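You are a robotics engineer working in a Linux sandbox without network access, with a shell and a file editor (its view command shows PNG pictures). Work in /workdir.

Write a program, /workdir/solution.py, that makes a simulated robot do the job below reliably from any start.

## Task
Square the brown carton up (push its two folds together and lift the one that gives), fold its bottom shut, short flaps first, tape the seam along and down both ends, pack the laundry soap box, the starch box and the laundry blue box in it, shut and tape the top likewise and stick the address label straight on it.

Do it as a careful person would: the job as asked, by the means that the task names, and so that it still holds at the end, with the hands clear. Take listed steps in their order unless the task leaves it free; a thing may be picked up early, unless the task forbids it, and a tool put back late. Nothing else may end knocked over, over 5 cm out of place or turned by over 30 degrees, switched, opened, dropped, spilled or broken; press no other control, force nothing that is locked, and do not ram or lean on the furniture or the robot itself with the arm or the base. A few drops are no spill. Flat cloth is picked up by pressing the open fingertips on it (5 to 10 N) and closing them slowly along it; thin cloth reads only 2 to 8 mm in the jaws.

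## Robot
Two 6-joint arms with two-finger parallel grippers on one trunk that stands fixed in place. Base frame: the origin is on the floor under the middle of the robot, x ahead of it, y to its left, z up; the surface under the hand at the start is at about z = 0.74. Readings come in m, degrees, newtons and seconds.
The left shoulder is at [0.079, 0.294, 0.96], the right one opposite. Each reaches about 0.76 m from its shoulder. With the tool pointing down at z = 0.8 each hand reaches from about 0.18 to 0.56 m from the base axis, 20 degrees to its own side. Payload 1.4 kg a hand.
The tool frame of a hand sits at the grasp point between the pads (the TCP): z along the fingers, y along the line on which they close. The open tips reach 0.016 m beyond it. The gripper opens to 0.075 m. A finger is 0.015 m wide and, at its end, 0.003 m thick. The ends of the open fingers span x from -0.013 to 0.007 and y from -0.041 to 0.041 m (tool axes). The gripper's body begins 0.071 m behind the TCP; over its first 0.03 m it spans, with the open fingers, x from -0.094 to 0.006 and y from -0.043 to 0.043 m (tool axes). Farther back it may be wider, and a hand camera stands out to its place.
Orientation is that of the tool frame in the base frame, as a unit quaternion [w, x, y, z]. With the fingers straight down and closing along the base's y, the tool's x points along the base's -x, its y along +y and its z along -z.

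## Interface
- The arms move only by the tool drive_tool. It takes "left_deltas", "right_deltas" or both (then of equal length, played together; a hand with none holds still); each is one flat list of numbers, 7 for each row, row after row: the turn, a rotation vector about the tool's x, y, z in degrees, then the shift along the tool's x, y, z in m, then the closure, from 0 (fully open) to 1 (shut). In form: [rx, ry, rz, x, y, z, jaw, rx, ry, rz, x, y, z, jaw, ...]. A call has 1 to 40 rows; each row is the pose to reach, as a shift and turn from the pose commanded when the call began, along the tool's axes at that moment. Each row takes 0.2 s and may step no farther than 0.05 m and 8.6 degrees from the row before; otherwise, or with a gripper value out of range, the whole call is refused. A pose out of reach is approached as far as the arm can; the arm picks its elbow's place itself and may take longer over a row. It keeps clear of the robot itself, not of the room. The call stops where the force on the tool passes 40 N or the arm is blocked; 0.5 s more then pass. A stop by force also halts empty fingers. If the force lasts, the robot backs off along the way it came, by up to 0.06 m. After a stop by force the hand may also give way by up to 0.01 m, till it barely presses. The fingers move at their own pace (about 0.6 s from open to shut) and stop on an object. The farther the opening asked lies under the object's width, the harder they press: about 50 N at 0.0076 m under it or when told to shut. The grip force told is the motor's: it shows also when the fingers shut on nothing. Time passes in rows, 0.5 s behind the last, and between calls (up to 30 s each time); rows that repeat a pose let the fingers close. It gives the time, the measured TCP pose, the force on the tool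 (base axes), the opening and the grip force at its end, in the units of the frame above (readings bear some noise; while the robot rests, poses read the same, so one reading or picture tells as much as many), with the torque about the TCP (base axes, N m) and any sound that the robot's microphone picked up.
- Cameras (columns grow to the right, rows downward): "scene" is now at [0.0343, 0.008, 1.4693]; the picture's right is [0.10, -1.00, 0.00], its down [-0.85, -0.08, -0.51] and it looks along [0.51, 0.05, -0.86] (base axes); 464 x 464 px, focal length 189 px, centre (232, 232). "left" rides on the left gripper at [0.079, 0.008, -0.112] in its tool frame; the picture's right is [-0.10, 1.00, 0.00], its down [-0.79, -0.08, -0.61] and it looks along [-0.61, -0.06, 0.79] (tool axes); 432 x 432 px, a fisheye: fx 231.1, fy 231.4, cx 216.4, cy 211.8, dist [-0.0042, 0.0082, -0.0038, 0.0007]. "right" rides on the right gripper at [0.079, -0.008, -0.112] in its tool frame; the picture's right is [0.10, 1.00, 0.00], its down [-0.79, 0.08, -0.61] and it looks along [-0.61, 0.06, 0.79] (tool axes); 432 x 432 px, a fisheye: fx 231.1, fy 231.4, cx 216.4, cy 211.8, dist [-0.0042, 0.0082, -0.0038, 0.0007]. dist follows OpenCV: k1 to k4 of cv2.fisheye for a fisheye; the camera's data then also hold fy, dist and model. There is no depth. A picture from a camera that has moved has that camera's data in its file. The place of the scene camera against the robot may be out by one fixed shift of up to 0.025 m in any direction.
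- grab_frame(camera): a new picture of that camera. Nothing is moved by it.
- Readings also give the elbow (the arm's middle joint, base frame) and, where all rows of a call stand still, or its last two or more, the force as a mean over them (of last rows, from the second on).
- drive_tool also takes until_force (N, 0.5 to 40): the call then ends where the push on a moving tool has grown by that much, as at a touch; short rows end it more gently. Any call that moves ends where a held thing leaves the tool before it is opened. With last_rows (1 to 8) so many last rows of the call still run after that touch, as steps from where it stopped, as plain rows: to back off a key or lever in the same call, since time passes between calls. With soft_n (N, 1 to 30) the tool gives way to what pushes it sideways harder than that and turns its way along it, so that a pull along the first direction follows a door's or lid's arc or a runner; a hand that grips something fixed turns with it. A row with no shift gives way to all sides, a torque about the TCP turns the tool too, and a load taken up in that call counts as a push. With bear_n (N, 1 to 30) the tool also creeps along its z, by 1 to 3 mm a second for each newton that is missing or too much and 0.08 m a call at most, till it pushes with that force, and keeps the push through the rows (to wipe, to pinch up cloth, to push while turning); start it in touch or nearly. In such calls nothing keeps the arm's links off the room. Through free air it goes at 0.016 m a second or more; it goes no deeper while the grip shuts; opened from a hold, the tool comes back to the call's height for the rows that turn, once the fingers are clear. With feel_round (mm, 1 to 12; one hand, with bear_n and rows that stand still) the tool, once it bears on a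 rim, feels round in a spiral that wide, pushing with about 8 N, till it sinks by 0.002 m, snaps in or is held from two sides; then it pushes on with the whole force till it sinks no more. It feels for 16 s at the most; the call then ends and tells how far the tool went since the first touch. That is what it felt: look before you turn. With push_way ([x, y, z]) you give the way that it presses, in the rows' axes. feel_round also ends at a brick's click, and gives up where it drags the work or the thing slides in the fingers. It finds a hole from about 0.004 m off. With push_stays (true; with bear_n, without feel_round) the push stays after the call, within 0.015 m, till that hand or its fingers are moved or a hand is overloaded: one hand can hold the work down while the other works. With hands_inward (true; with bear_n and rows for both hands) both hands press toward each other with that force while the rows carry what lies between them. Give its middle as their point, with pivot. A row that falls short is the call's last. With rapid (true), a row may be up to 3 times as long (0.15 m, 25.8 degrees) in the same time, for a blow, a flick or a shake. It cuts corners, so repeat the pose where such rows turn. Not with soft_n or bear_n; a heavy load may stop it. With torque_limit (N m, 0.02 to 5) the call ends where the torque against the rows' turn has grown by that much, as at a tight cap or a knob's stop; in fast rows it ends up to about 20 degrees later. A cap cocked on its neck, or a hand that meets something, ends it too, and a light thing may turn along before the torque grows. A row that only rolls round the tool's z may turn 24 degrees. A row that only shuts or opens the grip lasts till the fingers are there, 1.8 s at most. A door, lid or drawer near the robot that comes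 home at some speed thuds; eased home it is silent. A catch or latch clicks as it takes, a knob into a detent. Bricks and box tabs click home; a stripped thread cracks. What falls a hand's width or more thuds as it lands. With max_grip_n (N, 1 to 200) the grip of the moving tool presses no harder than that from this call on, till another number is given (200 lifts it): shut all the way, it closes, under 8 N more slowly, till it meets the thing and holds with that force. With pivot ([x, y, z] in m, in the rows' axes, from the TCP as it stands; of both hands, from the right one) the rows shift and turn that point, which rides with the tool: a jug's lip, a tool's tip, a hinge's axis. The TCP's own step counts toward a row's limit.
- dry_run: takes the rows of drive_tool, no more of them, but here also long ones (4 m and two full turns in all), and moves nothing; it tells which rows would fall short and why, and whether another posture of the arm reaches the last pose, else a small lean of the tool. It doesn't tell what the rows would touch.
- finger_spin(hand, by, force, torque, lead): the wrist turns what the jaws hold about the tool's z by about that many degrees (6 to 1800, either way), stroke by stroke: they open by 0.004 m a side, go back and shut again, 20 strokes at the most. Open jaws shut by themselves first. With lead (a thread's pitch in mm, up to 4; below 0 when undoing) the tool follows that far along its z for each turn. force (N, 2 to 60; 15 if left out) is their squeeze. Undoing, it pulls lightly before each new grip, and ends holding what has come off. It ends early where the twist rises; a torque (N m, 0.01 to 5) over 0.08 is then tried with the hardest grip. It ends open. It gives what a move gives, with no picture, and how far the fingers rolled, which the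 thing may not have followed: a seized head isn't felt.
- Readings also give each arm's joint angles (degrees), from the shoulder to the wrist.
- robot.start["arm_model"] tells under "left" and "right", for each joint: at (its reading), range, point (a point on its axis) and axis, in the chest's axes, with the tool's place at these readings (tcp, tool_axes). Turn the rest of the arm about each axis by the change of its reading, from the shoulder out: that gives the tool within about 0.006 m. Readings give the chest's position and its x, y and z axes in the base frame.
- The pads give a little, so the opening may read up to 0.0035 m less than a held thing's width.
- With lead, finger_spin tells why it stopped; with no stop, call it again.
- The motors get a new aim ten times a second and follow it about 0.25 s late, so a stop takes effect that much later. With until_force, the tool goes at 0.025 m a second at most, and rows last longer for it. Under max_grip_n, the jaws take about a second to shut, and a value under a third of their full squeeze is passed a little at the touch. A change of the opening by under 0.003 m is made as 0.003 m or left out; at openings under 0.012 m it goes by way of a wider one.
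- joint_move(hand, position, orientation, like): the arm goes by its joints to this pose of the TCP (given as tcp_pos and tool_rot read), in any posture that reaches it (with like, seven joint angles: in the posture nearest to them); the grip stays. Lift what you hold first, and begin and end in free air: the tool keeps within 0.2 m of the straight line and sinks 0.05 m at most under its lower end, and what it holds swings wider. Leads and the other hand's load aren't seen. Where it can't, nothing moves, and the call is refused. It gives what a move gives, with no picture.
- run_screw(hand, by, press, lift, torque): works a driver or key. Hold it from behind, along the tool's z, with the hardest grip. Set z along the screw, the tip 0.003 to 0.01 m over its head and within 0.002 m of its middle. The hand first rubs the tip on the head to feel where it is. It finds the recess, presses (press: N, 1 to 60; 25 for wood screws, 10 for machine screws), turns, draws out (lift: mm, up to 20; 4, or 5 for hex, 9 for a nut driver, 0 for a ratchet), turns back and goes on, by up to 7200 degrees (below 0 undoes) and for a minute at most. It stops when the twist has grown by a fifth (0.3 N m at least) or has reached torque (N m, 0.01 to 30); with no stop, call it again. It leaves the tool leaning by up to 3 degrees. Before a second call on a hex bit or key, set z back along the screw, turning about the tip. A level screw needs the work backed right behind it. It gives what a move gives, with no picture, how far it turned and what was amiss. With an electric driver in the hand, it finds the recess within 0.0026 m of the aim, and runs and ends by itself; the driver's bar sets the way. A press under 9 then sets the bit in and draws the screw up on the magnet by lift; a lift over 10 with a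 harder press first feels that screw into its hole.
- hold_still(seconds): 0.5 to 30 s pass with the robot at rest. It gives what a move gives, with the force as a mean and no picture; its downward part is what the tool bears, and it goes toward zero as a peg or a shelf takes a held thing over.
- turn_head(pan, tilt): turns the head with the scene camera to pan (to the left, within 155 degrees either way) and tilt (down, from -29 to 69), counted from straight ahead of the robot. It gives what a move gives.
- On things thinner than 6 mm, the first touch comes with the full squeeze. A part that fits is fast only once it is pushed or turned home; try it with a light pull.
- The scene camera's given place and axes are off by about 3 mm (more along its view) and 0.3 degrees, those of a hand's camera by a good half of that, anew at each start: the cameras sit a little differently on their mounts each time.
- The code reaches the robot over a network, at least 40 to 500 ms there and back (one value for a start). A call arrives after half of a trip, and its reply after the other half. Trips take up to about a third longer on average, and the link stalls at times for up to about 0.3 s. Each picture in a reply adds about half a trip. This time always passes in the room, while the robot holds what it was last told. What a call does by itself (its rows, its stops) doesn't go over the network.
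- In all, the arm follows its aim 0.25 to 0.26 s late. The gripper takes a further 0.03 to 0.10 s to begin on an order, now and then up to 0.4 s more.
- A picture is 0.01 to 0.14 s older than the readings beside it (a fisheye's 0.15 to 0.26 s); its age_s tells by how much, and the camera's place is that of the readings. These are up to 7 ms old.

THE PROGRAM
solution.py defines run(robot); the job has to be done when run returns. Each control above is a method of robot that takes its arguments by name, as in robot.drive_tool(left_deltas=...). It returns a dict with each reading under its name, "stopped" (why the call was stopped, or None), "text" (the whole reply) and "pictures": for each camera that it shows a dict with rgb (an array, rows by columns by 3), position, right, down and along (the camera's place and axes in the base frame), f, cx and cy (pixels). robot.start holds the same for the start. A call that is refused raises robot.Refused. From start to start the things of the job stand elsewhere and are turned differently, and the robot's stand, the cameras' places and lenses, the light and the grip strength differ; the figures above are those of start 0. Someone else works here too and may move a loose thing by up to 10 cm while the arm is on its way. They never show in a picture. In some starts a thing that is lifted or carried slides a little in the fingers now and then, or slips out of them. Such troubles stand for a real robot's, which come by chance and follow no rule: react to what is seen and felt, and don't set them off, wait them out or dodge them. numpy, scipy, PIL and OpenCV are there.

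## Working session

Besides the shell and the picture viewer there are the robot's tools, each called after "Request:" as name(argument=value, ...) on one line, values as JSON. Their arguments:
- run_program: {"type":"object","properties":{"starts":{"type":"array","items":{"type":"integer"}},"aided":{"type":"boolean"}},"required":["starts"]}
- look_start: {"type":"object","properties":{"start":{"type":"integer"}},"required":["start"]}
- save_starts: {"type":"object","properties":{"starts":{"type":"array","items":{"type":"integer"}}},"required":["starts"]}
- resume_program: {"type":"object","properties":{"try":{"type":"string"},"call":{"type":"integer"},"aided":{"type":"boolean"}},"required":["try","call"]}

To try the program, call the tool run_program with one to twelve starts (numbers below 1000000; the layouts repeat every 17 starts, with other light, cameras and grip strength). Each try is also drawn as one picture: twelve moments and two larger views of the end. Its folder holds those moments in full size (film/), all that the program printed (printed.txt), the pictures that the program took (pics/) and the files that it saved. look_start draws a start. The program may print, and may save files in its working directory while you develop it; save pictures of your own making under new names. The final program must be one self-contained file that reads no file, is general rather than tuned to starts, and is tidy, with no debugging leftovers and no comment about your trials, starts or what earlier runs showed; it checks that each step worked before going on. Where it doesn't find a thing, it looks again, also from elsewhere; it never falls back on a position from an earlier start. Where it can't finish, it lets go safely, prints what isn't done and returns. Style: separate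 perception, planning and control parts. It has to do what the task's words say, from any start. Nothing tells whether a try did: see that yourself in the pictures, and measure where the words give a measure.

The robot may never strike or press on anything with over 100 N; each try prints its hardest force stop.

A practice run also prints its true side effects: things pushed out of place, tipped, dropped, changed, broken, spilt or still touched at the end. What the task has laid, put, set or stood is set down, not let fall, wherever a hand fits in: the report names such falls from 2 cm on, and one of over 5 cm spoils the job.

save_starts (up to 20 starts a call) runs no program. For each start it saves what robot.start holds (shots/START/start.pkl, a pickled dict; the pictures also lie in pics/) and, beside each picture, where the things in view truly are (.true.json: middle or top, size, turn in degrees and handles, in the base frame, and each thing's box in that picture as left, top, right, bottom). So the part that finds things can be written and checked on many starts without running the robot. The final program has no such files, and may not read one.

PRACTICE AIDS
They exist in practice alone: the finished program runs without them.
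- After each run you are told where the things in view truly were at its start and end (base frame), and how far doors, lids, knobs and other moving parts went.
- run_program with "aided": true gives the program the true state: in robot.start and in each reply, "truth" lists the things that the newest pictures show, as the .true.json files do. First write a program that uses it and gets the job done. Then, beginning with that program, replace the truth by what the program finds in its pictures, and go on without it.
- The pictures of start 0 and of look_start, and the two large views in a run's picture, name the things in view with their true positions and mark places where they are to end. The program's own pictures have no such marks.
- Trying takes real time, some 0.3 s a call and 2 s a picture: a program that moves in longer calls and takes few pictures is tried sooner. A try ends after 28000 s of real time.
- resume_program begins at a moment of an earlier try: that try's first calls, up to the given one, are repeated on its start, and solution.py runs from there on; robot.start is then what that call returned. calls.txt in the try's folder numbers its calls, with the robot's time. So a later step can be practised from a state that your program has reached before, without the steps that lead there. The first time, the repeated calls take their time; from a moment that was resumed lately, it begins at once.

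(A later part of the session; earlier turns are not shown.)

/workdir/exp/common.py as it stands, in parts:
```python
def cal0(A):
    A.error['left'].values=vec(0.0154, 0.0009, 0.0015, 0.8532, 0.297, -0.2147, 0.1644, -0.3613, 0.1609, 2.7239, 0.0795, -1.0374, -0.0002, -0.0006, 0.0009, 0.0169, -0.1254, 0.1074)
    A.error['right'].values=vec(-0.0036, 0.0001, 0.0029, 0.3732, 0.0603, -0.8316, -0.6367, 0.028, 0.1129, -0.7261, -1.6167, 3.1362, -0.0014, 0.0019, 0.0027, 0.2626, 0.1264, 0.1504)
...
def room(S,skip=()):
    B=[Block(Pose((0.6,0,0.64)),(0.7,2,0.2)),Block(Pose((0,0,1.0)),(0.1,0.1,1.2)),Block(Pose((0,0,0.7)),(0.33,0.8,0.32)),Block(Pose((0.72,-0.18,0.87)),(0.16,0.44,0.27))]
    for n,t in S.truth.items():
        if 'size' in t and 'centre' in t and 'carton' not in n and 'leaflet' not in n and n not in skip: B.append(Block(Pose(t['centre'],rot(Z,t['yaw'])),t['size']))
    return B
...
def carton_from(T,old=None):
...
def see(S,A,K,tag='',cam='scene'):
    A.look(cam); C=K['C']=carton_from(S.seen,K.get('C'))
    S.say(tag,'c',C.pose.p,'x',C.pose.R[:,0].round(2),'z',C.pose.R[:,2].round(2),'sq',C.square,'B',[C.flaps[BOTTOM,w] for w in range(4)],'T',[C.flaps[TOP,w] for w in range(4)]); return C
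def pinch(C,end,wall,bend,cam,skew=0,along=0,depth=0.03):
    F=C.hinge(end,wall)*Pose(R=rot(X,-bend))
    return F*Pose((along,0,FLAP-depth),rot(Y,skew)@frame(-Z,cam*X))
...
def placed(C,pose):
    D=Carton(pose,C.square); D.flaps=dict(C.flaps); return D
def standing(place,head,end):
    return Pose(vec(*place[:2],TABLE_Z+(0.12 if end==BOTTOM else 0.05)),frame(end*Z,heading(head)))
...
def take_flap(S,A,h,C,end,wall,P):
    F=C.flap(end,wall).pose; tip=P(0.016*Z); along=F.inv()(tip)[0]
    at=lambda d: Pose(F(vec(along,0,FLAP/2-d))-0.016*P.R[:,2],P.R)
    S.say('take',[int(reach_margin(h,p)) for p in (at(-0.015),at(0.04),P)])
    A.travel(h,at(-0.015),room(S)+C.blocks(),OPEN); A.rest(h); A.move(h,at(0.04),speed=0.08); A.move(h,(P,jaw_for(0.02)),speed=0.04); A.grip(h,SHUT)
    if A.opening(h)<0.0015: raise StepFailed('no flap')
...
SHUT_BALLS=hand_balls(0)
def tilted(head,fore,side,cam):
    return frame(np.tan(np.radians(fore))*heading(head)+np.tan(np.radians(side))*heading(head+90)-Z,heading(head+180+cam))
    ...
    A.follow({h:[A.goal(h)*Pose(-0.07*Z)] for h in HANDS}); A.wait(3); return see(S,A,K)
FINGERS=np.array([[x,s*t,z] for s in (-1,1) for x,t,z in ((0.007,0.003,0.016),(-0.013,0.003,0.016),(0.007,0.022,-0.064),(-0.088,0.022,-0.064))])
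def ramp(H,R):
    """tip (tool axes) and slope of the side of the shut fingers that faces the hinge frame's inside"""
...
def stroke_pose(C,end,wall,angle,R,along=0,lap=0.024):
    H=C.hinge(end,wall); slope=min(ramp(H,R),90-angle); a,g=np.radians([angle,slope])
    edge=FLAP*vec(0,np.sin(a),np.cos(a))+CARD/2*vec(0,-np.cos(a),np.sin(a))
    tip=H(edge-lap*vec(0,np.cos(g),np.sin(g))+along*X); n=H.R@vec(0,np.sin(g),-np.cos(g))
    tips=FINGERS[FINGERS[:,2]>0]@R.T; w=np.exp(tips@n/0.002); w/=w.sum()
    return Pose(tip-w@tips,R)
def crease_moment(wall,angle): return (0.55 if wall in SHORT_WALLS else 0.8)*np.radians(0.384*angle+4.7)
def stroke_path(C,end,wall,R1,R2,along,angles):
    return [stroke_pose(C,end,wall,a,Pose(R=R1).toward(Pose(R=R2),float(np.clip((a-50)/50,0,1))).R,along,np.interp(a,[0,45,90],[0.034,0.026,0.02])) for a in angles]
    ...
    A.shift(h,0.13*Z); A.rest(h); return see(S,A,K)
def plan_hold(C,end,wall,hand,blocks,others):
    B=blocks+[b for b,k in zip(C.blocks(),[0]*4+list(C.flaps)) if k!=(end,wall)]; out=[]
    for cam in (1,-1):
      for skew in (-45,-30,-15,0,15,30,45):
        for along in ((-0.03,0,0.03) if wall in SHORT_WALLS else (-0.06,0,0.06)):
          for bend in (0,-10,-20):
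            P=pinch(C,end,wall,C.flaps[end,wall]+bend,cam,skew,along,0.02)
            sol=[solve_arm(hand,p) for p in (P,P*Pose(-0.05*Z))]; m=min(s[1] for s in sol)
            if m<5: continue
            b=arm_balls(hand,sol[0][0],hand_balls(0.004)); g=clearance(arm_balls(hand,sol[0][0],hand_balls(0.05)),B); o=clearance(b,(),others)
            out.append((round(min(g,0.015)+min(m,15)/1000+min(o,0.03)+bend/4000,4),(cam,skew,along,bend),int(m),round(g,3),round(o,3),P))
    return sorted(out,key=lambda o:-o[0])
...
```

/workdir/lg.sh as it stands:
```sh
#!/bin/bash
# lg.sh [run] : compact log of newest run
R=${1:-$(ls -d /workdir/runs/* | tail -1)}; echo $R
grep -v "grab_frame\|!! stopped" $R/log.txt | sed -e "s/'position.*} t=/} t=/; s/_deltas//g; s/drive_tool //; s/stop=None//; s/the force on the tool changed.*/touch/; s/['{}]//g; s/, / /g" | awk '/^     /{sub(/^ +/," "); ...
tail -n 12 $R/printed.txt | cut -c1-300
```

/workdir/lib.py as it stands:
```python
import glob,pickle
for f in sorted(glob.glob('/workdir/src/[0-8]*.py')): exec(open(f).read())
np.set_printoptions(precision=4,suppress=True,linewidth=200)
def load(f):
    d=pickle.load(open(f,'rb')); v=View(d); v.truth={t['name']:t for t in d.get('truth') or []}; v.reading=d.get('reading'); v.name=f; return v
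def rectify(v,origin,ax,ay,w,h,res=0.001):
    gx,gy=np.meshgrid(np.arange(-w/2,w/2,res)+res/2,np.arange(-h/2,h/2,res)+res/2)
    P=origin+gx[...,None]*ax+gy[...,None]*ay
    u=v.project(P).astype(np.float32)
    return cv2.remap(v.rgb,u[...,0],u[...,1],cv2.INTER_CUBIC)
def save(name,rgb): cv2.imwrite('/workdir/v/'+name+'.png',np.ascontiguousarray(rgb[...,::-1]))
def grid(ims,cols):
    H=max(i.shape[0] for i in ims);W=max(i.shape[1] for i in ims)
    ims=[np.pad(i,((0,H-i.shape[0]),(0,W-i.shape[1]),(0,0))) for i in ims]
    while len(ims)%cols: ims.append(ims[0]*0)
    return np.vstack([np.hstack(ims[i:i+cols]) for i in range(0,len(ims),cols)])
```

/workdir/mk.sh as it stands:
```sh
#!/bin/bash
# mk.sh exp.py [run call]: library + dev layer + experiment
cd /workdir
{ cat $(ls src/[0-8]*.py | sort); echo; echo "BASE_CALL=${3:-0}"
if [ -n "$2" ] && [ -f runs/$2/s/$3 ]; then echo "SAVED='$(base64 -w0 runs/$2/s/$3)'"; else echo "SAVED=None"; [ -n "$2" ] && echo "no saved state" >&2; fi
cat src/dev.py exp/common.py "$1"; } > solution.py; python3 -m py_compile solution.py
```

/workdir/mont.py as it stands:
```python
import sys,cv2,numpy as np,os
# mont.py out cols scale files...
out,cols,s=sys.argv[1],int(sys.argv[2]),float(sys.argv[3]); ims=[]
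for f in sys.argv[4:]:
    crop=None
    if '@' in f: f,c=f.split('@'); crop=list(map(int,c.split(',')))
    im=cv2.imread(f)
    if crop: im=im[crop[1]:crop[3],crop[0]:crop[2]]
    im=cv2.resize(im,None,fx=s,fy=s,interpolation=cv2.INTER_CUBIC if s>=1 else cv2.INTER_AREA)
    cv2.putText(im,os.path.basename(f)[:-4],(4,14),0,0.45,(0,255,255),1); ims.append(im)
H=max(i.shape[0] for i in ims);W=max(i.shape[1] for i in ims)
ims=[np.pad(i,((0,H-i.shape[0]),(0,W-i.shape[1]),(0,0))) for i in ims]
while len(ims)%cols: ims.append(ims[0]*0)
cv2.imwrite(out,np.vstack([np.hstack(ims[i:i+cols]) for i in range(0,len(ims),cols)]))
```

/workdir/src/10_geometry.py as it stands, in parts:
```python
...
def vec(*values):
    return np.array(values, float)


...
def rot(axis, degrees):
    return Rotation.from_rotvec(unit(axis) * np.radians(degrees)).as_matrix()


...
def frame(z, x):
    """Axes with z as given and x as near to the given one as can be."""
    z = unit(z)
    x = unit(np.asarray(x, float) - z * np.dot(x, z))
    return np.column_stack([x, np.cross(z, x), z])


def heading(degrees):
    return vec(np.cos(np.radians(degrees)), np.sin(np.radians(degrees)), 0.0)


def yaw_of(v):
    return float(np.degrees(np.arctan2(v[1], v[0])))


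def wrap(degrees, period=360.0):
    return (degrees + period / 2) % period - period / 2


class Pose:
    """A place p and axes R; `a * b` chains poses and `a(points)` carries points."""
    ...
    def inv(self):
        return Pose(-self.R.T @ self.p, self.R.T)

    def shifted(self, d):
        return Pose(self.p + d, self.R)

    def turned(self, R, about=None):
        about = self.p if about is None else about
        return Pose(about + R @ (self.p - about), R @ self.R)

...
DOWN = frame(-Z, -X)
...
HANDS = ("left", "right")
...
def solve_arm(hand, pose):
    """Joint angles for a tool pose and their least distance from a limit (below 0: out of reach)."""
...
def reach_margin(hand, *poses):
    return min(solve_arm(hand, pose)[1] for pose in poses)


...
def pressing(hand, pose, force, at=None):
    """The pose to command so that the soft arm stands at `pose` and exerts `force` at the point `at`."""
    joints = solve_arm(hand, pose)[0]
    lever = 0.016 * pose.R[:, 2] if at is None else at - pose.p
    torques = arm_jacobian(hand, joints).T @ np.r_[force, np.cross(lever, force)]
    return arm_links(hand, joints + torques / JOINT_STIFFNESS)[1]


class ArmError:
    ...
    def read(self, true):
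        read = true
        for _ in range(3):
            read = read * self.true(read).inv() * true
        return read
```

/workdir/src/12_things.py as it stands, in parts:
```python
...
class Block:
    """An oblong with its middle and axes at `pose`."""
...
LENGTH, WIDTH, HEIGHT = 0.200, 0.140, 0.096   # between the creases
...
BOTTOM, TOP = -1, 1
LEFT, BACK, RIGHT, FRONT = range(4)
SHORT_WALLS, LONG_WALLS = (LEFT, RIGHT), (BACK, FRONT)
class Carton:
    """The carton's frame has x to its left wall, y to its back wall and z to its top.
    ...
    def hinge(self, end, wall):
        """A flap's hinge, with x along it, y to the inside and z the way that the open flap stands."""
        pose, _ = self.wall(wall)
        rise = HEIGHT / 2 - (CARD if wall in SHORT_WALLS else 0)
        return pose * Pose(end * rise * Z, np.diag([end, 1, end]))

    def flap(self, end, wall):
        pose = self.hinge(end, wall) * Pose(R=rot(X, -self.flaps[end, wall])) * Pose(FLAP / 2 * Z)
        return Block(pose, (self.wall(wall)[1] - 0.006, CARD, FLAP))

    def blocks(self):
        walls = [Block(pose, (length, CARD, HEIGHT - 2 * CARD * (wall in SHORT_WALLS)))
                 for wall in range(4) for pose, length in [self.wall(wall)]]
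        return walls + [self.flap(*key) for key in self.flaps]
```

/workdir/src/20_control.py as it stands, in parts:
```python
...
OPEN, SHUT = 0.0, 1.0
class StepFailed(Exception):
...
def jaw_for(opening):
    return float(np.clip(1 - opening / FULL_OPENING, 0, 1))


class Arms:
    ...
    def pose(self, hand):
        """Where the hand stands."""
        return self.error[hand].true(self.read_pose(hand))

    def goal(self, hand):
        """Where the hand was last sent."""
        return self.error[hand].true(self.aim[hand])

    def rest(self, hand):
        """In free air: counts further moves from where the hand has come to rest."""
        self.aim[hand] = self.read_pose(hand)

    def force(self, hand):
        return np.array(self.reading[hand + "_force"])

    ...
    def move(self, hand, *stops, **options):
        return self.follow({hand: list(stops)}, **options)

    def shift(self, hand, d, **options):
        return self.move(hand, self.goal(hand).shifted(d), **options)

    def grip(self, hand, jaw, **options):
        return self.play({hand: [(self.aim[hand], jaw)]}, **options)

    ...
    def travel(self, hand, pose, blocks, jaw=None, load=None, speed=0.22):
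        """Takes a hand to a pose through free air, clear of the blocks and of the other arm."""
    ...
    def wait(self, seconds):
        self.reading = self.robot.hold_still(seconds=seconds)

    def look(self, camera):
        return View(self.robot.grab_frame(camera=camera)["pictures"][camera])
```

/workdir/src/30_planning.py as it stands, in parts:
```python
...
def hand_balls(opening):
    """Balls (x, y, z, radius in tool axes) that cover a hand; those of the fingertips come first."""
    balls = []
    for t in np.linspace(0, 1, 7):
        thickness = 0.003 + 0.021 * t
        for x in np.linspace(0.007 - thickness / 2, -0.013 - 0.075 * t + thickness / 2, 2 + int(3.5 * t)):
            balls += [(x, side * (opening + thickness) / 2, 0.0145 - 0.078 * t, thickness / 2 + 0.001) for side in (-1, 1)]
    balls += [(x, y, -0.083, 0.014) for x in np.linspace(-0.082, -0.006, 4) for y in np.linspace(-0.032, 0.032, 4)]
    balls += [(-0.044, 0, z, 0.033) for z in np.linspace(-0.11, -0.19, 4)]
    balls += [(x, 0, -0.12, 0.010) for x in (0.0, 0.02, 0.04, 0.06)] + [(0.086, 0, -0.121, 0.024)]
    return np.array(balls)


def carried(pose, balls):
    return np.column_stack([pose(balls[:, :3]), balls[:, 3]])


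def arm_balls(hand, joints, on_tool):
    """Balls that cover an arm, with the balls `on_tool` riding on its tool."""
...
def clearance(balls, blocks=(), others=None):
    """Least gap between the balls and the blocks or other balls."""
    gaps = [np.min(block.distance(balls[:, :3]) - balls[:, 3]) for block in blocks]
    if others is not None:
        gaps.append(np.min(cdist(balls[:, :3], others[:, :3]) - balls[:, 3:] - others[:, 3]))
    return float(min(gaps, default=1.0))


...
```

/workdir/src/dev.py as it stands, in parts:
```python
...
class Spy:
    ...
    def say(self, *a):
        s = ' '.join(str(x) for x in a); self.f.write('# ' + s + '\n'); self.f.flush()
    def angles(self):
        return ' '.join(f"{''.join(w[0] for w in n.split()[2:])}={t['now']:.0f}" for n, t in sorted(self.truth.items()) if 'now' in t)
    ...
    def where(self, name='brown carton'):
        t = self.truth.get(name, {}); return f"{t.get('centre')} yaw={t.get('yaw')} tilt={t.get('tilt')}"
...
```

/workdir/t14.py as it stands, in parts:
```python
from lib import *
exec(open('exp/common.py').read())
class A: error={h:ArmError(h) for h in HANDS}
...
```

View /workdir/v/a.png

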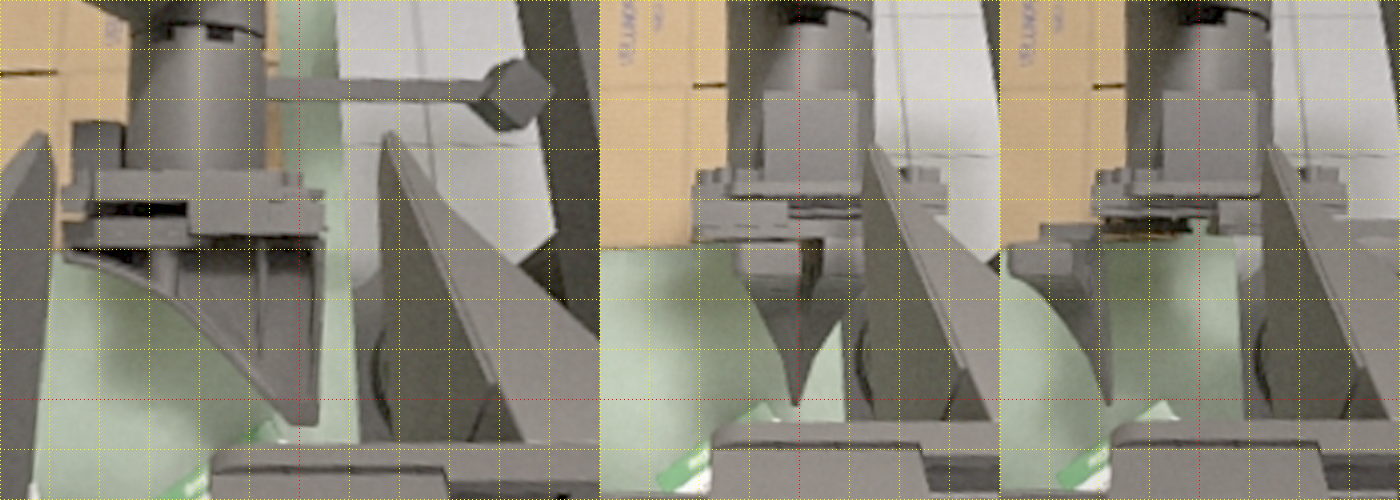

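```bash
cd /workdir && python3 - <<'E'
s=open('src/30_planning.py').read()
a=s.index("    balls = []"); b=s.index("    balls += [(x, y, -0.083")
s=s[:a]+'''    balls = []
    for z, back, thickness in ((0.0145, -0.007, 0.003), (0.002, -0.018, 0.006), (-0.011, -0.03, 0.009), (-0.024, -0.043, 0.013),
                               (-0.037, -0.057, 0.017), (-0.049, -0.076, 0.021), (-0.061, -0.094, 0.024)):
        for x in np.linspace(0.008 - thickness / 2, back + thickness / 2, 2 + int(-back / 0.024)):
            balls += [(x, side * (opening + thickness) / 2, z, thickness / 2 + 0.001) for side in (-1, 1)]
'''+s[b:]
s=s.replace("    balls += [(-0.044, 0, z, 0.033)","    balls += [(-0.078, 0, -0.1, 0.018)] + [(-0.042, 0, z, 0.031)")
open('src/30_planning.py','w').write(s)
s=open('exp/common.py').read()
s=s.replace("((0.007,0.003,0.016),(-0.013,0.003,0.016),(0.007,0.022,-0.064),(-0.088,0.022,-0.064))","((0.007,0.003,0.015),(-0.006,0.003,0.015),(0.008,0.014,-0.034),(-0.053,0.014,-0.034))")
a=s.index("def stroke_path"); b=s.index("def plan_hold")
s=s[:a]+'''def stroke_path(C,end,wall,R,along,angles):
    return [stroke_pose(C,end,wall,a,R,along,np.interp(a,[0,45,90],[0.036,0.028,0.022])) for a in angles]
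def others(C,end,wall): return [b for b,k in zip(C.blocks(),[0]*4+list(C.flaps)) if k!=(end,wall)]
def judge(h,P,B,balls):
    m=reach_margin(h,*P)
    return (m,-1) if m<5 else (m,clearance(np.vstack([carried(p,balls) for p in P]),B))
def plan_stroke(C,end,wall,blocks,last,hands=HANDS):
    H=C.hinge(end,wall); head=yaw_of(H.R[:,1]); out=[]; B=blocks+others(C,end,wall)
    for h in hands:
      for cam in (0,15,-15,30,-30,45,-45,60,-60):
        for side in (-32,-24,-16,-8,0,8,16,24,32):
          fore=min(range(-50,0,2),key=lambda f:abs(ramp(H,tilted(head,f,side,cam))-17)); R=tilted(head,fore,side,cam)
          for along in (-0.03,-0.015,0,0.015,0.03):
            m,g=judge(h,stroke_path(C,end,wall,R,along,(0,50,last)),B,SHUT_BALLS[8:])
            out.append((round(min(g,0.02)+min(m,15)/1500-abs(along)/10,4),h,(fore,side,cam),int(m),round(g,3),along,(R,along)))
            if m<0: break
    return sorted(out,key=lambda o:-o[0])
def brief(S): return ' '.join(x for x in S.angles().split() if S.end+'f' in x or 'lw' in x)+' '+S.where()[:22]
def stroke(S,A,K,end,wall,last,hands=HANDS,err=0*Z):
    S.end='bt'[end==TOP]
    C=K['C']; r=plan_stroke(C,end,wall,room(S),last,hands)[0]; S.say(r[:-1]); h=r[1]
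    F=lambda a: 1.0+crease_moment(wall,max(a,12))/(np.interp(a,[70,85],[0.072,0.05])*np.sin(np.radians(max(a,12))))
    Q=lambda a: stroke_path(C,end,wall,*r[-1],[a])[0].shifted(err)
    P=lambda a: pressing(h,Q(a),-F(a)*Z)
    A.travel(h,Q(0).shifted(0.025*Z),room(S)+C.blocks(),SHUT); A.rest(h)
    def go(*angs):
        if A.move(h,*[P(a) for a in angs],speed=0.06,spin=30): raise StepFailed('stop')
        S.say(angs[-1],'off',(A.pose(h).p-Q(angs[-1]).p).round(3),brief(S))
    go(0,10,20,30,45,60); go(75,90,last); A.wait(1)
    A.move(h,Q(60).shifted(0.02*Z),Q(60).shifted(0.06*Z)); A.rest(h); return see(S,A,K)
def straddle_pose(C,end,wall,cam,skew,along,u,depth):
    return C.hinge(end,wall)*Pose((along,u,-depth),rot(Y,skew)@frame(-Z,cam*X))*Pose(-0.015*Z)
def plan_straddle(C,end,wall,blocks,hands=HANDS):
    B=blocks+[C.flap(end,w) for w in LONG_WALLS]; out=[]
    for h in hands:
      for cam in (1,-1):
        for skew in (-30,-20,-10,0,10,20,30):
          for along in (-0.04,-0.03,-0.02,-0.01,0,0.01,0.02,0.03,0.04):
            m,g=judge(h,[straddle_pose(C,end,wall,cam,skew,along,0.018,d) for d in (-0.065,0,0.036)],B,hand_balls(0.064))
            out.append((round(min(g,0.02)+min(m,15)/1500-abs(along)/10,4),h,int(m),round(g,3),(cam,skew,along)))
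    return sorted(out,key=lambda o:-o[0])
def overbend(S,A,K,end,wall,hands=HANDS):
    S.end='bt'[end==TOP]
    C=K['C']; r=plan_straddle(C,end,wall,room(S),hands)[0]; S.say(r); h=r[1]
    Q=lambda u,d: straddle_pose(C,end,wall,*r[-1],u,d)
    A.travel(h,Q(0.018,-0.065),room(S)+C.blocks(),jaw_for(0.064)); A.rest(h)
    A.move(h,Q(0.018,-0.03),pressing(h,Q(0.018,0),-7*Z),pressing(h,Q(0.02,0.018),-8*Z),speed=0.05); S.say('in',brief(S))
    A.move(h,(pressing(h,Q(0.014,0.036),-8*Z),jaw_for(0.044)),speed=0.04); S.say('deep',brief(S))
    A.move(h,(pressing(h,Q(0.007,0.036),-6*Z),jaw_for(0.028)),speed=0.02,max_grip_n=25); A.wait(2); S.say('squeezed',brief(S))
    A.move(h,(Q(0.018,0.01),jaw_for(0.06)),Q(0.018,-0.065),speed=0.08,max_grip_n=200); A.rest(h); return see(S,A,K)
def relocate(S,A,K,end,place,head,h='right'):
    C=K['C']; goal=placed(C,C.pose.turned(rot(Z,wrap(head-yaw_of(C.pose.R[:,0]),180))).shifted(vec(*place,C.pose.p[2])-C.pose.p))
    m,w,cam,skew=max((reach_margin(h,*[pinch(D,end,w,C.flaps[end,w],cam,skew).shifted(z*Z) for D in (C,goal) for z in (0,0.045)])-abs(skew)/3,w,cam,skew) for w in LONG_WALLS for cam in (1,-1) for skew in (-20,0,20))
    S.say('relocate',m,w,cam,skew); take_flap(S,A,h,C,end,w,pinch(C,end,w,C.flaps[end,w],cam,skew))
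    A.move(h,pinch(goal,end,w,C.flaps[end,w],cam,skew),speed=0.08,spin=30); A.grip(h,jaw_for(0.03)); A.move(h,A.goal(h)*Pose(-0.06*Z)); return see(S,A,K)
'''+s[b:]
open('exp/common.py','w').write(s)
E
cat > t13.py <<'E'
from lib import *
exec(open('exp/common.py').read())
B=[Block(Pose((0.6,0,0.64)),(0.7,2,0.2)),Block(Pose((0,0,1.0)),(0.1,0.1,1.2)),Block(Pose((0,0,0.7)),(0.33,0.8,0.32))]
for head in (-25,-40,-55,-90):
    C=Carton(standing((0.453,-0.171),head,BOTTOM))
    for w in (LEFT,RIGHT):
        r=plan_stroke(C,BOTTOM,w,B,103,('right',)); print(head,w,r[0][:-1],plan_straddle(C,BOTTOM,w,B)[0]); C.flaps[BOTTOM,w]=85
E
time python3 t13.py | sed 's/np.float64//g'
```

```text
-25 0 (0.0164, 'right', (-36, -32, -30), 11, 0.01, 0.015) (0.0055, 'right', 16, -0.004, (-1, -30, 0))
-25 2 (0.0063, 'right', (-24, 32, 0), 19, -0.002, -0.015) (0.0153, 'right', 8, 0.014, (1, 0, 0.04))
-40 0 (0.021, 'right', (-26, 16, -15), 6, 0.019, -0.03) (0.0116, 'right', 15, 0.004, (-1, -20, -0.02))
-40 2 (0.0093, 'right', (-34, 24, 30), 12, 0.001, 0) (0.0146, 'right', 16, 0.007, (1, 10, 0.02))
-55 0 (0.0207, 'right', (-30, -24, -15), 22, 0.012, 0.015) (0.0116, 'right', 22, 0.004, (-1, -20, -0.02))
-55 2 (0.011, 'right', (-34, 24, 30), 28, 0.001, 0) (0.0146, 'right', 15, 0.007, (1, 10, 0.02))
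-90 0 (0.0264, 'right', (-26, -16, 15), 22, 0.019, 0.03) (0.0146, 'right', 15, 0.007, (-1, -10, -0.02))
-90 2 (0.011, 'right', (-34, 24, 30), 34, 0.001, 0) (0.0116, 'right', 22, 0.004, (1, 20, 0.02))
real	0m4.918s
user	0m4.960s
sys	0m0.104s
```

```bash
cd /workdir && python3 - <<'E'
s=open('exp/common.py').read()
s=s.replace("if k!=(end,wall)]\ndef judge","if k!=(end,wall) and not (k and k[1] in SHORT_WALLS and C.flaps[k]>50)]\ndef judge")
open('exp/common.py','w').write(s)
E
cat > exp/e27.py <<'E'
def main(S,A,K):
    cal0(A); C=see(S,A,K)
    G=A.goal('right'); P=G.turned(rot(Z,-55),C.pose.p).shifted(vec(0.0,0.02,0)); S.say(reach_margin('right',P))
    A.move('right',P,speed=0.05,spin=20)
    A.shift('right',-0.03*Z,until_force=4); C=see(S,A,K,'landed')
    for i in range(2):
        A.shift('right',C.pose.R[:,0]*WIDTH*np.cos(np.radians(C.square)),speed=0.04); C=see(S,A,K,'dragged')
    A.grip('right',jaw_for(0.03)); A.move('right',A.goal('right')*Pose(-0.06*Z)); A.travel('left',Pose((0.25,0.4,1.0),DOWN),room(S)); see(S,A,K)
    for w in (RIGHT,LEFT):
        C=stroke(S,A,K,BOTTOM,w,103,('right',))
        if C.flaps[BOTTOM,w]<50: return
        overbend(S,A,K,BOTTOM,w,('right',))
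E
./mk.sh exp/e27.py 024_start0 59
```

```text
(no output)
```

Request:
resume_program(try="024_start0", call=59, aided=true)

```text
start 0: the program ran to its end; ended at 107 s after 18 calls; force stops 0; side effects: none; picture: runs/034_start0/film.png
truly, at the start (base frame, m): brown carton middle [0.445, -0.088, 0.742], turned -88.0 degrees; laundry soap box middle [0.358, 0.17, 0.755], turned -145.0 degrees; brown carton inside top [0.403, -0.09, 0.813], turned -88.0 degrees; starch box middle [0.535, 0.088, 0.758], turned -168.0 degrees; laundry blue box middle [0.346, 0.267, 0.757], turned 44.0 degrees; address label middle [0.499, 0.217, 0.815], turned -71.0 degrees; brown carton left bottom flap middle [0.364, -0.061, 0.748], turned to 0.0 degrees (shut 90.0, open 0.0); label feeder middle [0.523, 0.225, 0.777], turned -71.0 degrees; brown carton front bottom flap middle [0.361, -0.092, 0.742], turned to 0.0 degrees (shut 90.0, open 0.0); brown carton left wall middle [0.444, -0.058, 0.748], turned to 2.0 degrees (shut 90.0, open 0.0); brown carton back bottom flap middle [0.366, -0.231, 0.751], turned to 0.0 degrees (shut 90.0, open 0.0); brown carton back wall middle [0.45, -0.228, 0.751], turned to 178.0 degrees (shut 90.0, open 0.0); brown carton left top flap middle [0.524, -0.055, 0.748], turned to 0.0 degrees (shut 90.0, open 0.0); brown carton front top flap middle [0.529, -0.085, 0.742], turned to 0.0 degrees (shut 90.0, open 0.0); brown carton back top flap middle [0.534, -0.225, 0.751], turned to 0.0 degrees (shut 90.0, open 0.0)
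truly, at the end (base frame, m): brown carton middle [0.538, -0.197, 0.859], turned 125.0 degrees; laundry soap box middle [0.358, 0.17, 0.755], turned -145.0 degrees; brown carton inside top [0.479, -0.238, 0.901], turned 125.0 degrees; starch box middle [0.535, 0.088, 0.758], turned -168.0 degrees; laundry blue box middle [0.346, 0.267, 0.757], turned 44.0 degrees; address label middle [0.499, 0.217, 0.815], turned -71.0 degrees; brown carton right bottom flap middle [0.428, -0.169, 0.93], turned to 41.5 degrees (shut 90.0, open 0.0); brown carton front bottom flap middle [0.538, -0.197, 0.943], turned to 0.1 degrees (shut 90.0, open 0.0); brown carton right wall middle [0.417, -0.148, 0.859], turned to 83.6 degrees (shut 90.0, open 0.0); brown carton back bottom flap middle [0.407, -0.27, 0.942], turned to -10.5 degrees (shut 90.0, open 0.0); brown carton back wall middle [0.412, -0.266, 0.859], turned to 96.4 degrees (shut 90.0, open 0.0); brown carton left bottom flap middle [0.533, -0.315, 0.939], turned to 0.0 degrees (shut 90.0, open 0.0); brown carton right top flap middle [0.417, -0.148, 0.779], turned to 0.2 degrees (shut 90.0, open 0.0); brown carton left wall middle [0.533, -0.315, 0.859], turned to 83.6 degrees (shut 90.0, open 0.0); brown carton front top flap middle [0.538, -0.197, 0.775], turned to 0.8 degrees (shut 90.0, open 0.0); brown carton back top flap middle [0.412, -0.266, 0.775], turned to -0.1 degrees (shut 90.0, open 0.0)
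truly, parts that move: brown carton left bottom flap turns from 90 (shut) to 0 (open) degrees: 0 at the start, 0 to 0 on the way, 0 at the end; brown carton front bottom flap turns from 90 (shut) to 0 (open) degrees: 0 at the start, 0 to 0.1 on the way, 0.1 at the end; brown carton left wall turns from 90 (shut) to 0 (open) degrees: 2 at the start, 2 to 85.8 on the way, 83.6 at the end; brown carton back bottom flap turns from 90 (shut) to 0 (open) degrees: 0 at the start, -10.5 to 0 on the way, -10.5 at the end; brown carton back wall turns from 90 (shut) to 0 (open) degrees: 178 at the start, 94.2 to 178 on the way, 96.4 at the end; brown carton left top flap turns from 90 (shut) to 0 (open) degrees: 0 at the start, 0 to 0 on the way, 0 at the end; brown carton front top flap turns from 90 (shut) to 0 (open) degrees: 0 at the start, 0 to 2.3 on the way, 0.8 at the end; brown carton back top flap turns from 90 (shut) to 0 (open) degrees: 0 at the start, -1.3 to 0 on the way, -0.1 at the end
```

```bash
cd /workdir && ./lg.sh | sed 's/np.float64//g' | grep '^#\|!!\|Error\|Failed'
```

```text
#  c [ 0.4408 -0.1964  0.8614] x [ 1.    0.01 -0.02] z [-0.02 -0.01 -1.  ] sq 77.3 B [0.0 -3.2 -0.0 0.1] T [0.0 0.0 0.2 0.0]
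# 19.45358569939944
# landed c [ 0.4387 -0.1738  0.8602] x [ 0.58 -0.82 -0.01] z [-0.01  0.01 -1.  ] sq 79.6 B [0.0 -3.6 -0.0 0.1] T [0.0 0.0 0.2 0.0]
# dragged c [ 0.4489 -0.1931  0.8602] x [ 0.57 -0.82 -0.  ] z [-0.01 -0.   -1.  ] sq 84.0 B [0.0 -3.6 -0.0 0.1] T [0.0 0.0 0.2 0.0]
# dragged c [ 0.4556 -0.2017  0.8601] x [ 0.57 -0.82 -0.01] z [-0.01  0.   -1.  ] sq 85.7 B [0.0 -3.4 -0.0 0.1] T [0.0 0.0 0.2 0.0]
#  c [ 0.4557 -0.202   0.859 ] x [ 0.58 -0.81  0.  ] z [ 0.  0. -1.] sq 85.2 B [0.0 -7.5 -0.0 0.1] T [0.0 0.0 0.2 0.0]
# (0.0254 right (-26 24 0) 35 0.018 -0.03)
# 60 off [-0.005  0.002 -0.005] bbf=-8 fbf=0 lbf=0 lw=86 rbf=60 [0.521 -0.164 0.859]
# 103 off [-0.006  0.013  0.012] bbf=-10 fbf=0 lbf=0 lw=86 rbf=78 [0.53 -0.181 0.859] 
#  c [ 0.4751 -0.2315  0.859 ] x [ 0.57 -0.82  0.  ] z [ 0.  0. -1.] sq 83.6 B [0.0 -10.5 41.5 0.1] T [0.0 -0.1 0.2 0.8]
```

```bash
cd /workdir && grep -n "^[0-9]" runs/034_start0/log.txt | cut -c1-70 | tail -9 && cat > exp/e28.py <<'E'
def main(S,A,K):
    cal0(A); S.end='b'; C=see(S,A,K); end,wall,h=BOTTOM,RIGHT,'right'
    A.travel('left',Pose((0.42,0.06,0.97),rot(Z,10)@rot(X,-55)@rot(Z,90)@DOWN),room(S)+C.blocks())
    r=plan_stroke(C,end,wall,room(S),103,(h,))[0]
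    Q=lambda a: stroke_path(C,end,wall,*r[-1],[a])[0]
    F=lambda a: 1.0+crease_moment(wall,max(a,12))/(np.interp(a,[70,85],[0.072,0.05])*np.sin(np.radians(max(a,12))))
    P=lambda a: pressing(h,Q(a),-F(a)*Z)
    A.travel(h,Q(0).shifted(0.025*Z),room(S)+C.blocks(),SHUT); A.rest(h)
    A.move(h,*[P(a) for a in (0,10,20,30,45)],speed=0.06)
    for a in (55,62,68,74,80,86,92,98,104):
        A.move(h,P(a),speed=0.06); A.look('left'); D=carton_from(S.truth,C); H=D.hinge(end,wall)
        tip=H.inv()(A.pose(h)(vec([-0.006,0,0.015],[-0.053,0,-0.034])))
        S.say(a,brief(S),'tip',tip[0].round(3),'slope',int(np.degrees(np.arctan2(*(tip[1]-tip[0])[:0:-1]))),'lag',(A.pose(h).p-A.goal(h).p).round(3),A.force(h))
E
./mk.sh exp/e28.py 034_start0 71
```

```text
21:69 drive_tool {'right_deltas': 2} t=92.1 stop=None
23:70 drive_tool {'left_deltas': 9} t=94.7 stop=None
25:71 grab_frame {'camera': 'scene'} t=None stop=None
28:72 drive_tool {'right_deltas': 8} t=97.9 stop=None
30:73 drive_tool {'right_deltas': 14} t=101.4 stop=None
33:74 drive_tool {'right_deltas': 6} t=103.4 stop=None
36:75 hold_still {'seconds': 1} t=105.1 stop=None
39:76 drive_tool {'right_deltas': 5} t=106.9 stop=None
41:77 grab_frame {'camera': 'scene'} t=None stop=None
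```

Request:
resume_program(try="034_start0", call=71, aided=true)

```text
start 0: the program crashed; ended at 96 s after 1 calls; force stops 0; side effects: none; picture: runs/035_start0/film.png
truly, at the start (base frame, m): brown carton middle [0.445, -0.088, 0.742], turned -88.0 degrees; laundry soap box middle [0.358, 0.17, 0.755], turned -145.0 degrees; brown carton inside top [0.403, -0.09, 0.813], turned -88.0 degrees; starch box middle [0.535, 0.088, 0.758], turned -168.0 degrees; laundry blue box middle [0.346, 0.267, 0.757], turned 44.0 degrees; address label middle [0.499, 0.217, 0.815], turned -71.0 degrees; brown carton left bottom flap middle [0.364, -0.061, 0.748], turned to 0.0 degrees (shut 90.0, open 0.0); label feeder middle [0.523, 0.225, 0.777], turned -71.0 degrees; brown carton front bottom flap middle [0.361, -0.092, 0.742], turned to 0.0 degrees (shut 90.0, open 0.0); brown carton left wall middle [0.444, -0.058, 0.748], turned to 2.0 degrees (shut 90.0, open 0.0); brown carton back bottom flap middle [0.366, -0.231, 0.751], turned to 0.0 degrees (shut 90.0, open 0.0); brown carton back wall middle [0.45, -0.228, 0.751], turned to 178.0 degrees (shut 90.0, open 0.0); brown carton left top flap middle [0.524, -0.055, 0.748], turned to 0.0 degrees (shut 90.0, open 0.0); brown carton front top flap middle [0.529, -0.085, 0.742], turned to 0.0 degrees (shut 90.0, open 0.0); brown carton back top flap middle [0.534, -0.225, 0.751], turned to 0.0 degrees (shut 90.0, open 0.0)
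truly, at the end (base frame, m): brown carton middle [0.517, -0.165, 0.859], turned 126.0 degrees; laundry soap box middle [0.358, 0.17, 0.755], turned -145.0 degrees; brown carton inside top [0.459, -0.207, 0.901], turned 126.0 degrees; starch box middle [0.535, 0.088, 0.758], turned -168.0 degrees; laundry blue box middle [0.346, 0.267, 0.757], turned 44.0 degrees; address label middle [0.499, 0.217, 0.815], turned -71.0 degrees; brown carton back bottom flap middle [0.39, -0.242, 0.942], turned to -7.5 degrees (shut 90.0, open 0.0); brown carton right bottom flap middle [0.397, -0.119, 0.939], turned to -0.0 degrees (shut 90.0, open 0.0); brown carton back wall middle [0.394, -0.239, 0.859], turned to 94.8 degrees (shut 90.0, open 0.0); brown carton left bottom flap middle [0.515, -0.285, 0.939], turned to 0.0 degrees (shut 90.0, open 0.0); brown carton front bottom flap middle [0.517, -0.165, 0.943], turned to 0.1 degrees (shut 90.0, open 0.0); brown carton right wall middle [0.396, -0.119, 0.859], turned to 85.2 degrees (shut 90.0, open 0.0); brown carton left wall middle [0.515, -0.285, 0.859], turned to 85.2 degrees (shut 90.0, open 0.0); brown carton back top flap middle [0.394, -0.239, 0.775], turned to 0.0 degrees (shut 90.0, open 0.0); brown carton right top flap middle [0.397, -0.119, 0.779], turned to 0.2 degrees (shut 90.0, open 0.0); brown carton left top flap middle [0.515, -0.285, 0.779], turned to 0.0 degrees (shut 90.0, open 0.0)
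truly, parts that move: brown carton left bottom flap turns from 90 (shut) to 0 (open) degrees: 0 at the start, 0 to 0 on the way, 0 at the end; brown carton front bottom flap turns from 90 (shut) to 0 (open) degrees: 0 at the start, 0 to 0.1 on the way, 0.1 at the end; brown carton left wall turns from 90 (shut) to 0 (open) degrees: 2 at the start, 2 to 85.7 on the way, 85.2 at the end; brown carton back bottom flap turns from 90 (shut) to 0 (open) degrees: 0 at the start, -7.5 to 0 on the way, -7.5 at the end; brown carton back wall turns from 90 (shut) to 0 (open) degrees: 178 at the start, 94.3 to 178 on the way, 94.8 at the end; brown carton left top flap turns from 90 (shut) to 0 (open) degrees: 0 at the start, 0 to 0 on the way, 0 at the end; brown carton front top flap turns from 90 (shut) to 0 (open) degrees: 0 at the start, 0 to 0 on the way, 0 at the end; brown carton back top flap turns from 90 (shut) to 0 (open) degrees: 0 at the start, 0 to 0 on the way, 0 at the end
Traceback (most recent call last):
  File "solution.py", line 579, in run
    try: main(S, A, S.keep)
         ~~~~^^^^^^^^^^^^^^
  File "solution.py", line 864, in main
    A.travel('left',Pose((0.42,0.06,0.97),rot(Z,10)@rot(X,-55)@rot(Z,90)@DOWN),room(S)+C.blocks())
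    ~~~~~~~~^^^^^^^^^^^^^^^^^^^^^^^^^^^^^^^^^^^^^^^^^^^^^^^^^^^^^^^^^^^^^^^^^^^^^^^^^^^^^^^^^^^^^^
  File "solution.py", line 421, in travel
    raise StepFailed(f"the {hand} hand finds no clear way")
<run_path>.StepFailed: the left hand finds no clear way
```

```bash
cd /workdir && ./lg.sh | sed 's/np.float64//g' | grep '^#\|!!\|Error\|Failed'; R=$(ls -d runs/* | tail -1); python3 mont.py v/a.png 3 1.0 $(ls $R/k/*left.png | sed -n '2p;5p;9p')
```

```text
#  c [ 0.4557 -0.202   0.859 ] x [ 0.58 -0.81  0.  ] z [ 0.  0. -1.] sq 85.2 B [0.0 -7.5 -0.0 0.1] T [0.0 0.0 0.2 0.0]
    raise StepFailed(f"the {hand} hand finds no clear way")
<run_path>.StepFailed: the left hand finds no clear wayls: cannot access 'runs/035_start0/k/*left.png': No such file or directory
Traceback (most recent call last):
  File "/workdir/mont.py", line 11, in <module>
    H=max(i.shape[0] for i in ims);W=max(i.shape[1] for i in ims)
ValueError: max() iterable argument is empty
```

View /workdir/v/a.png

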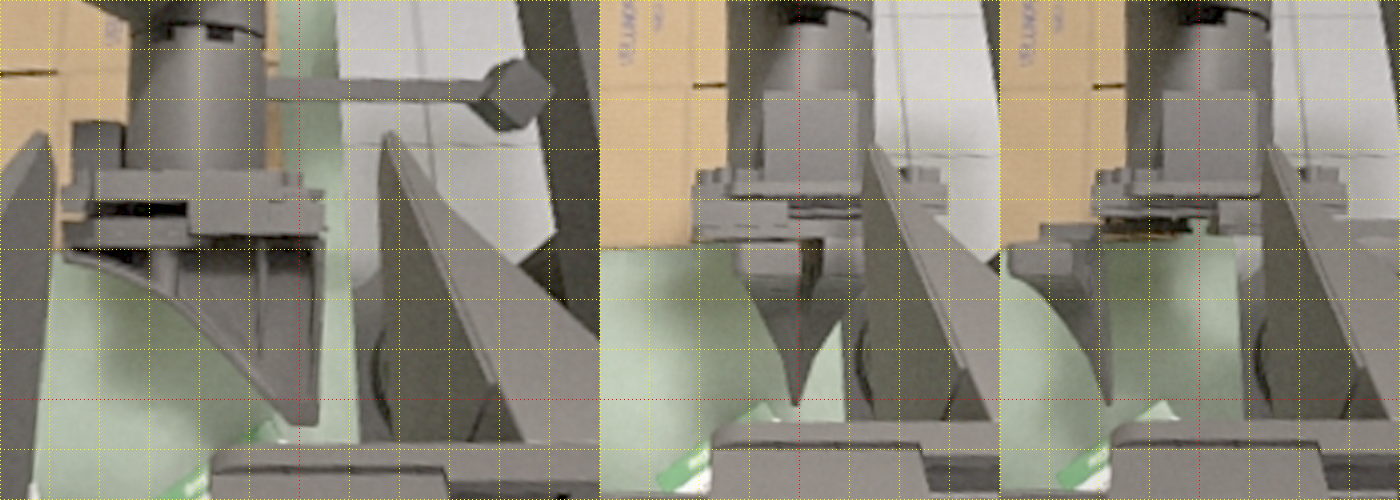

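```bash
cd /workdir && cat >> exp/common.py <<'E'
CAMERA_AT=vec(0.079,0,-0.112)
def viewpoint(h,target,az,el,dist,blocks,others=None):
    best=None
    for da in (0,15,-15,30,-30):
      for de in (0,12,-12):
        for dd in (0,0.06):
          for roll in (0,40,-40,80,-80):
            sight=-(np.cos(np.radians(el+de))*heading(az+da)+np.sin(np.radians(el+de))*Z)
            R=frame(sight,-Z+0.01*heading(az))@rot(Z,180+roll)@rot(Y,12)
            P=Pose(target-(dist+dd)*sight-R@CAMERA_AT,R); j,m=solve_arm(h,P)
            for Pq in (P,):
              if m<6: continue
              g=clearance(arm_balls(h,j,hand_balls(0.075)),blocks,others)
              s=min(g,0.03)*1000+min(m,12)-abs(da)/4-abs(de)/3-dd*80-abs(roll)/40
              if best is None or s>best[0]: best=(s,P,(da,de,dd,roll,int(m),round(g,3)))
    return best
E
sed -i "s/    A.travel('left',Pose((0.42.*/    v=viewpoint('left',C.hinge(end,wall).p,110,30,0.3,room(S)+C.blocks()); S.say(v[2]); A.travel('left',v[1],room(S)+C.blocks())/" exp/e28.py; ./mk.sh exp/e28.py 034_start0 71; python3 - <<'E'
import sys; sys.path.insert(0,'/workdir')
from lib import *
exec(open('/workdir/exp/common.py').read())
v=viewpoint('left',vec(0.396,-0.119,0.9),110,30,0.3,[]); print(v[2],v[1].p)
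E
```

```text
(0, 0, 0, 80, 32, 1.0) [0.3928 0.0452 0.9789]
```

Request:
resume_program(try="034_start0", call=71, aided=true)

```text
start 0: the program ran to its end; ended at 117 s after 22 calls; force stops 0; side effects: order carton right bottom is still touched; picture: runs/036_start0/film.png
truly, at the start (base frame, m): brown carton middle [0.445, -0.088, 0.742], turned -88.0 degrees; laundry soap box middle [0.358, 0.17, 0.755], turned -145.0 degrees; brown carton inside top [0.403, -0.09, 0.813], turned -88.0 degrees; starch box middle [0.535, 0.088, 0.758], turned -168.0 degrees; laundry blue box middle [0.346, 0.267, 0.757], turned 44.0 degrees; address label middle [0.499, 0.217, 0.815], turned -71.0 degrees; brown carton left bottom flap middle [0.364, -0.061, 0.748], turned to 0.0 degrees (shut 90.0, open 0.0); label feeder middle [0.523, 0.225, 0.777], turned -71.0 degrees; brown carton front bottom flap middle [0.361, -0.092, 0.742], turned to 0.0 degrees (shut 90.0, open 0.0); brown carton left wall middle [0.444, -0.058, 0.748], turned to 2.0 degrees (shut 90.0, open 0.0); brown carton back bottom flap middle [0.366, -0.231, 0.751], turned to 0.0 degrees (shut 90.0, open 0.0); brown carton back wall middle [0.45, -0.228, 0.751], turned to 178.0 degrees (shut 90.0, open 0.0); brown carton left top flap middle [0.524, -0.055, 0.748], turned to 0.0 degrees (shut 90.0, open 0.0); brown carton front top flap middle [0.529, -0.085, 0.742], turned to 0.0 degrees (shut 90.0, open 0.0); brown carton back top flap middle [0.534, -0.225, 0.751], turned to 0.0 degrees (shut 90.0, open 0.0)
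truly, at the end (base frame, m): brown carton middle [0.521, -0.169, 0.859], turned 125.0 degrees; laundry soap box middle [0.358, 0.17, 0.755], turned -145.0 degrees; starch box middle [0.535, 0.088, 0.758], turned -168.0 degrees; laundry blue box middle [0.346, 0.267, 0.757], turned 44.0 degrees; address label middle [0.499, 0.217, 0.815], turned -71.0 degrees; brown carton right bottom flap middle [0.418, -0.149, 0.884], turned to 122.0 degrees (shut 90.0, open 0.0); brown carton right wall middle [0.402, -0.124, 0.859], turned to 87.2 degrees (shut 90.0, open 0.0); brown carton front bottom flap middle [0.521, -0.169, 0.943], turned to 0.1 degrees (shut 90.0, open 0.0); brown carton back wall middle [0.399, -0.245, 0.859], turned to 92.8 degrees (shut 90.0, open 0.0); brown carton back bottom flap middle [0.395, -0.249, 0.942], turned to -9.3 degrees (shut 90.0, open 0.0); brown carton right top flap middle [0.402, -0.124, 0.779], turned to 0.2 degrees (shut 90.0, open 0.0); brown carton front top flap middle [0.52, -0.169, 0.775], turned to 0.7 degrees (shut 90.0, open 0.0); brown carton back top flap middle [0.399, -0.245, 0.775], turned to 0.0 degrees (shut 90.0, open 0.0); brown carton left wall middle [0.518, -0.291, 0.859], turned to 87.2 degrees (shut 90.0, open 0.0); brown carton left bottom flap middle [0.518, -0.291, 0.939], turned to 0.0 degrees (shut 90.0, open 0.0); brown carton left top flap middle [0.518, -0.291, 0.779], turned to 0.0 degrees (shut 90.0, open 0.0)
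truly, parts that move: brown carton left bottom flap turns from 90 (shut) to 0 (open) degrees: 0 at the start, 0 to 0 on the way, 0 at the end; brown carton front bottom flap turns from 90 (shut) to 0 (open) degrees: 0 at the start, 0 to 0.1 on the way, 0.1 at the end; brown carton left wall turns from 90 (shut) to 0 (open) degrees: 2 at the start, 2 to 87.2 on the way, 87.2 at the end; brown carton back bottom flap turns from 90 (shut) to 0 (open) degrees: 0 at the start, -9.3 to 0 on the way, -9.3 at the end; brown carton back wall turns from 90 (shut) to 0 (open) degrees: 178 at the start, 92.8 to 178 on the way, 92.8 at the end; brown carton left top flap turns from 90 (shut) to 0 (open) degrees: 0 at the start, 0 to 0 on the way, 0 at the end; brown carton front top flap turns from 90 (shut) to 0 (open) degrees: 0 at the start, 0 to 3.6 on the way, 0.7 at the end; brown carton back top flap turns from 90 (shut) to 0 (open) degrees: 0 at the start, -1.4 to 0 on the way, 0 at the end
```

```bash
cd /workdir && ./lg.sh | sed 's/np.float64//g' | grep '^#\|!!\|Error\|Failed'; R=$(ls -d runs/* | tail -1); python3 mont.py v/a.png 3 1.0 $(ls $R/k/*left.png | sed -n '2p;5p;9p')
```

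```text
#  c [ 0.4557 -0.202   0.859 ] x [ 0.58 -0.81  0.  ] z [ 0.  0. -1.] sq 85.2 B [0.0 -7.5 -0.0 0.1] T [0.0 0.0 0.2 0.0]
# (0 0 0 80 32 0.111)
# 55 bbf=-8 fbf=0 lbf=0 lw=86 rbf=56 [0.52 -0.163 0.859]  tip [-0.023  0.028  0.03 ] slope 20 lag [-0.003  0.008  0.005] [-4.8  1.2  2. ]
# 62 bbf=-8 fbf=0 lbf=0 lw=86 rbf=62 [0.521 -0.164 0.859] tip [-0.023  0.032  0.023] slope 20 lag [-0.004  0.008  0.005] [-0.4  1.3  2.8]
# 68 bbf=-8 fbf=0 lbf=0 lw=86 rbf=68 [0.522 -0.166 0.859] tip [-0.023  0.035  0.016] slope 20 lag [-0.003  0.008  0.005] [0.  0.5 4.2]
# 74 bbf=-8 fbf=0 lbf=0 lw=86 rbf=72 [0.522 -0.166 0.859] tip [-0.024  0.036  0.013] slope 19 lag [-0.004  0.011  0.009] [-1.5  2.5  6. ]
# 80 bbf=-9 fbf=0 lbf=0 lw=86 rbf=76 [0.522 -0.166 0.859] tip [-0.025  0.037  0.01 ] slope 18 lag [-0.004  0.014  0.013] [-1.3  1.2  8.5]
# 86 bbf=-9 fbf=0 lbf=0 lw=87 rbf=90 [0.521 -0.167 0.859] tip [-0.024  0.038  0.002] slope 19 lag [-0.003  0.015  0.012] [-1.   1.3  6.6]
# 92 bbf=-9 fbf=0 lbf=0 lw=87 rbf=104 [0.521 -0.169 0.859] tip [-0.024  0.039 -0.006] slope 20 lag [-0.003  0.014  0.011] [1.6 0.1 5.3]
# 98 bbf=-9 fbf=0 lbf=0 lw=87 rbf=112 [0.521 -0.169 0.859] tip [-0.023  0.043 -0.014] slope 20 lag [-0.002  0.012  0.01 ] [-0.9  0.3  5.2]
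# 104 bbf=-9 fbf=0 lbf=0 lw=87 rbf=122 [0.521 -0.169 0.859] tip [-0.024  0.044 -0.021] slope 21 lag [-0.001  0.012  0.01 ] [-1.1  1.1  6.7]
```

```bash
cd /workdir && python3 - <<'E'
s=open('exp/common.py').read()
s=s.replace("""    def go(*angs):
        if A.move(h,*[P(a) for a in angs],speed=0.06,spin=30): raise StepFailed('stop')
        S.say(angs[-1],'off',(A.pose(h).p-Q(angs[-1]).p).round(3),brief(S))
    go(0,10,20,30,45,60); go(75,90,last); A.wait(1)""","""    def go(*angs,speed=0.05):
        if A.move(h,*[P(a) for a in angs],speed=speed,spin=30): raise StepFailed('stop')
        S.say(angs[-1],'off',(A.pose(h).p-Q(angs[-1]).p).round(3),brief(S))
    go(0,10,20,30,45,55); go(65,75,85,last,speed=0.008)""").replace("[0.036,0.028,0.022]","[0.036,0.026,0.016]")
open('exp/common.py','w').write(s)
E
cat > exp/e29.py <<'E'
def main(S,A,K):
    cal0(A); see(S,A,K)
    for w in (RIGHT,LEFT):
        C=stroke(S,A,K,BOTTOM,w,100,('right',))
        if C.flaps[BOTTOM,w]<50: return
        overbend(S,A,K,BOTTOM,w,('right',))
E
./mk.sh exp/e29.py 034_start0 71; cat > lq.sh <<'E'
#!/bin/bash
cd /workdir; ./lg.sh $1 | sed 's/np.float64//g; s/np.int64//g' | grep '^#\|!!\|Error\|Failed\|stop'
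E
chmod +x lq.sh
```

```text
(no output)
```

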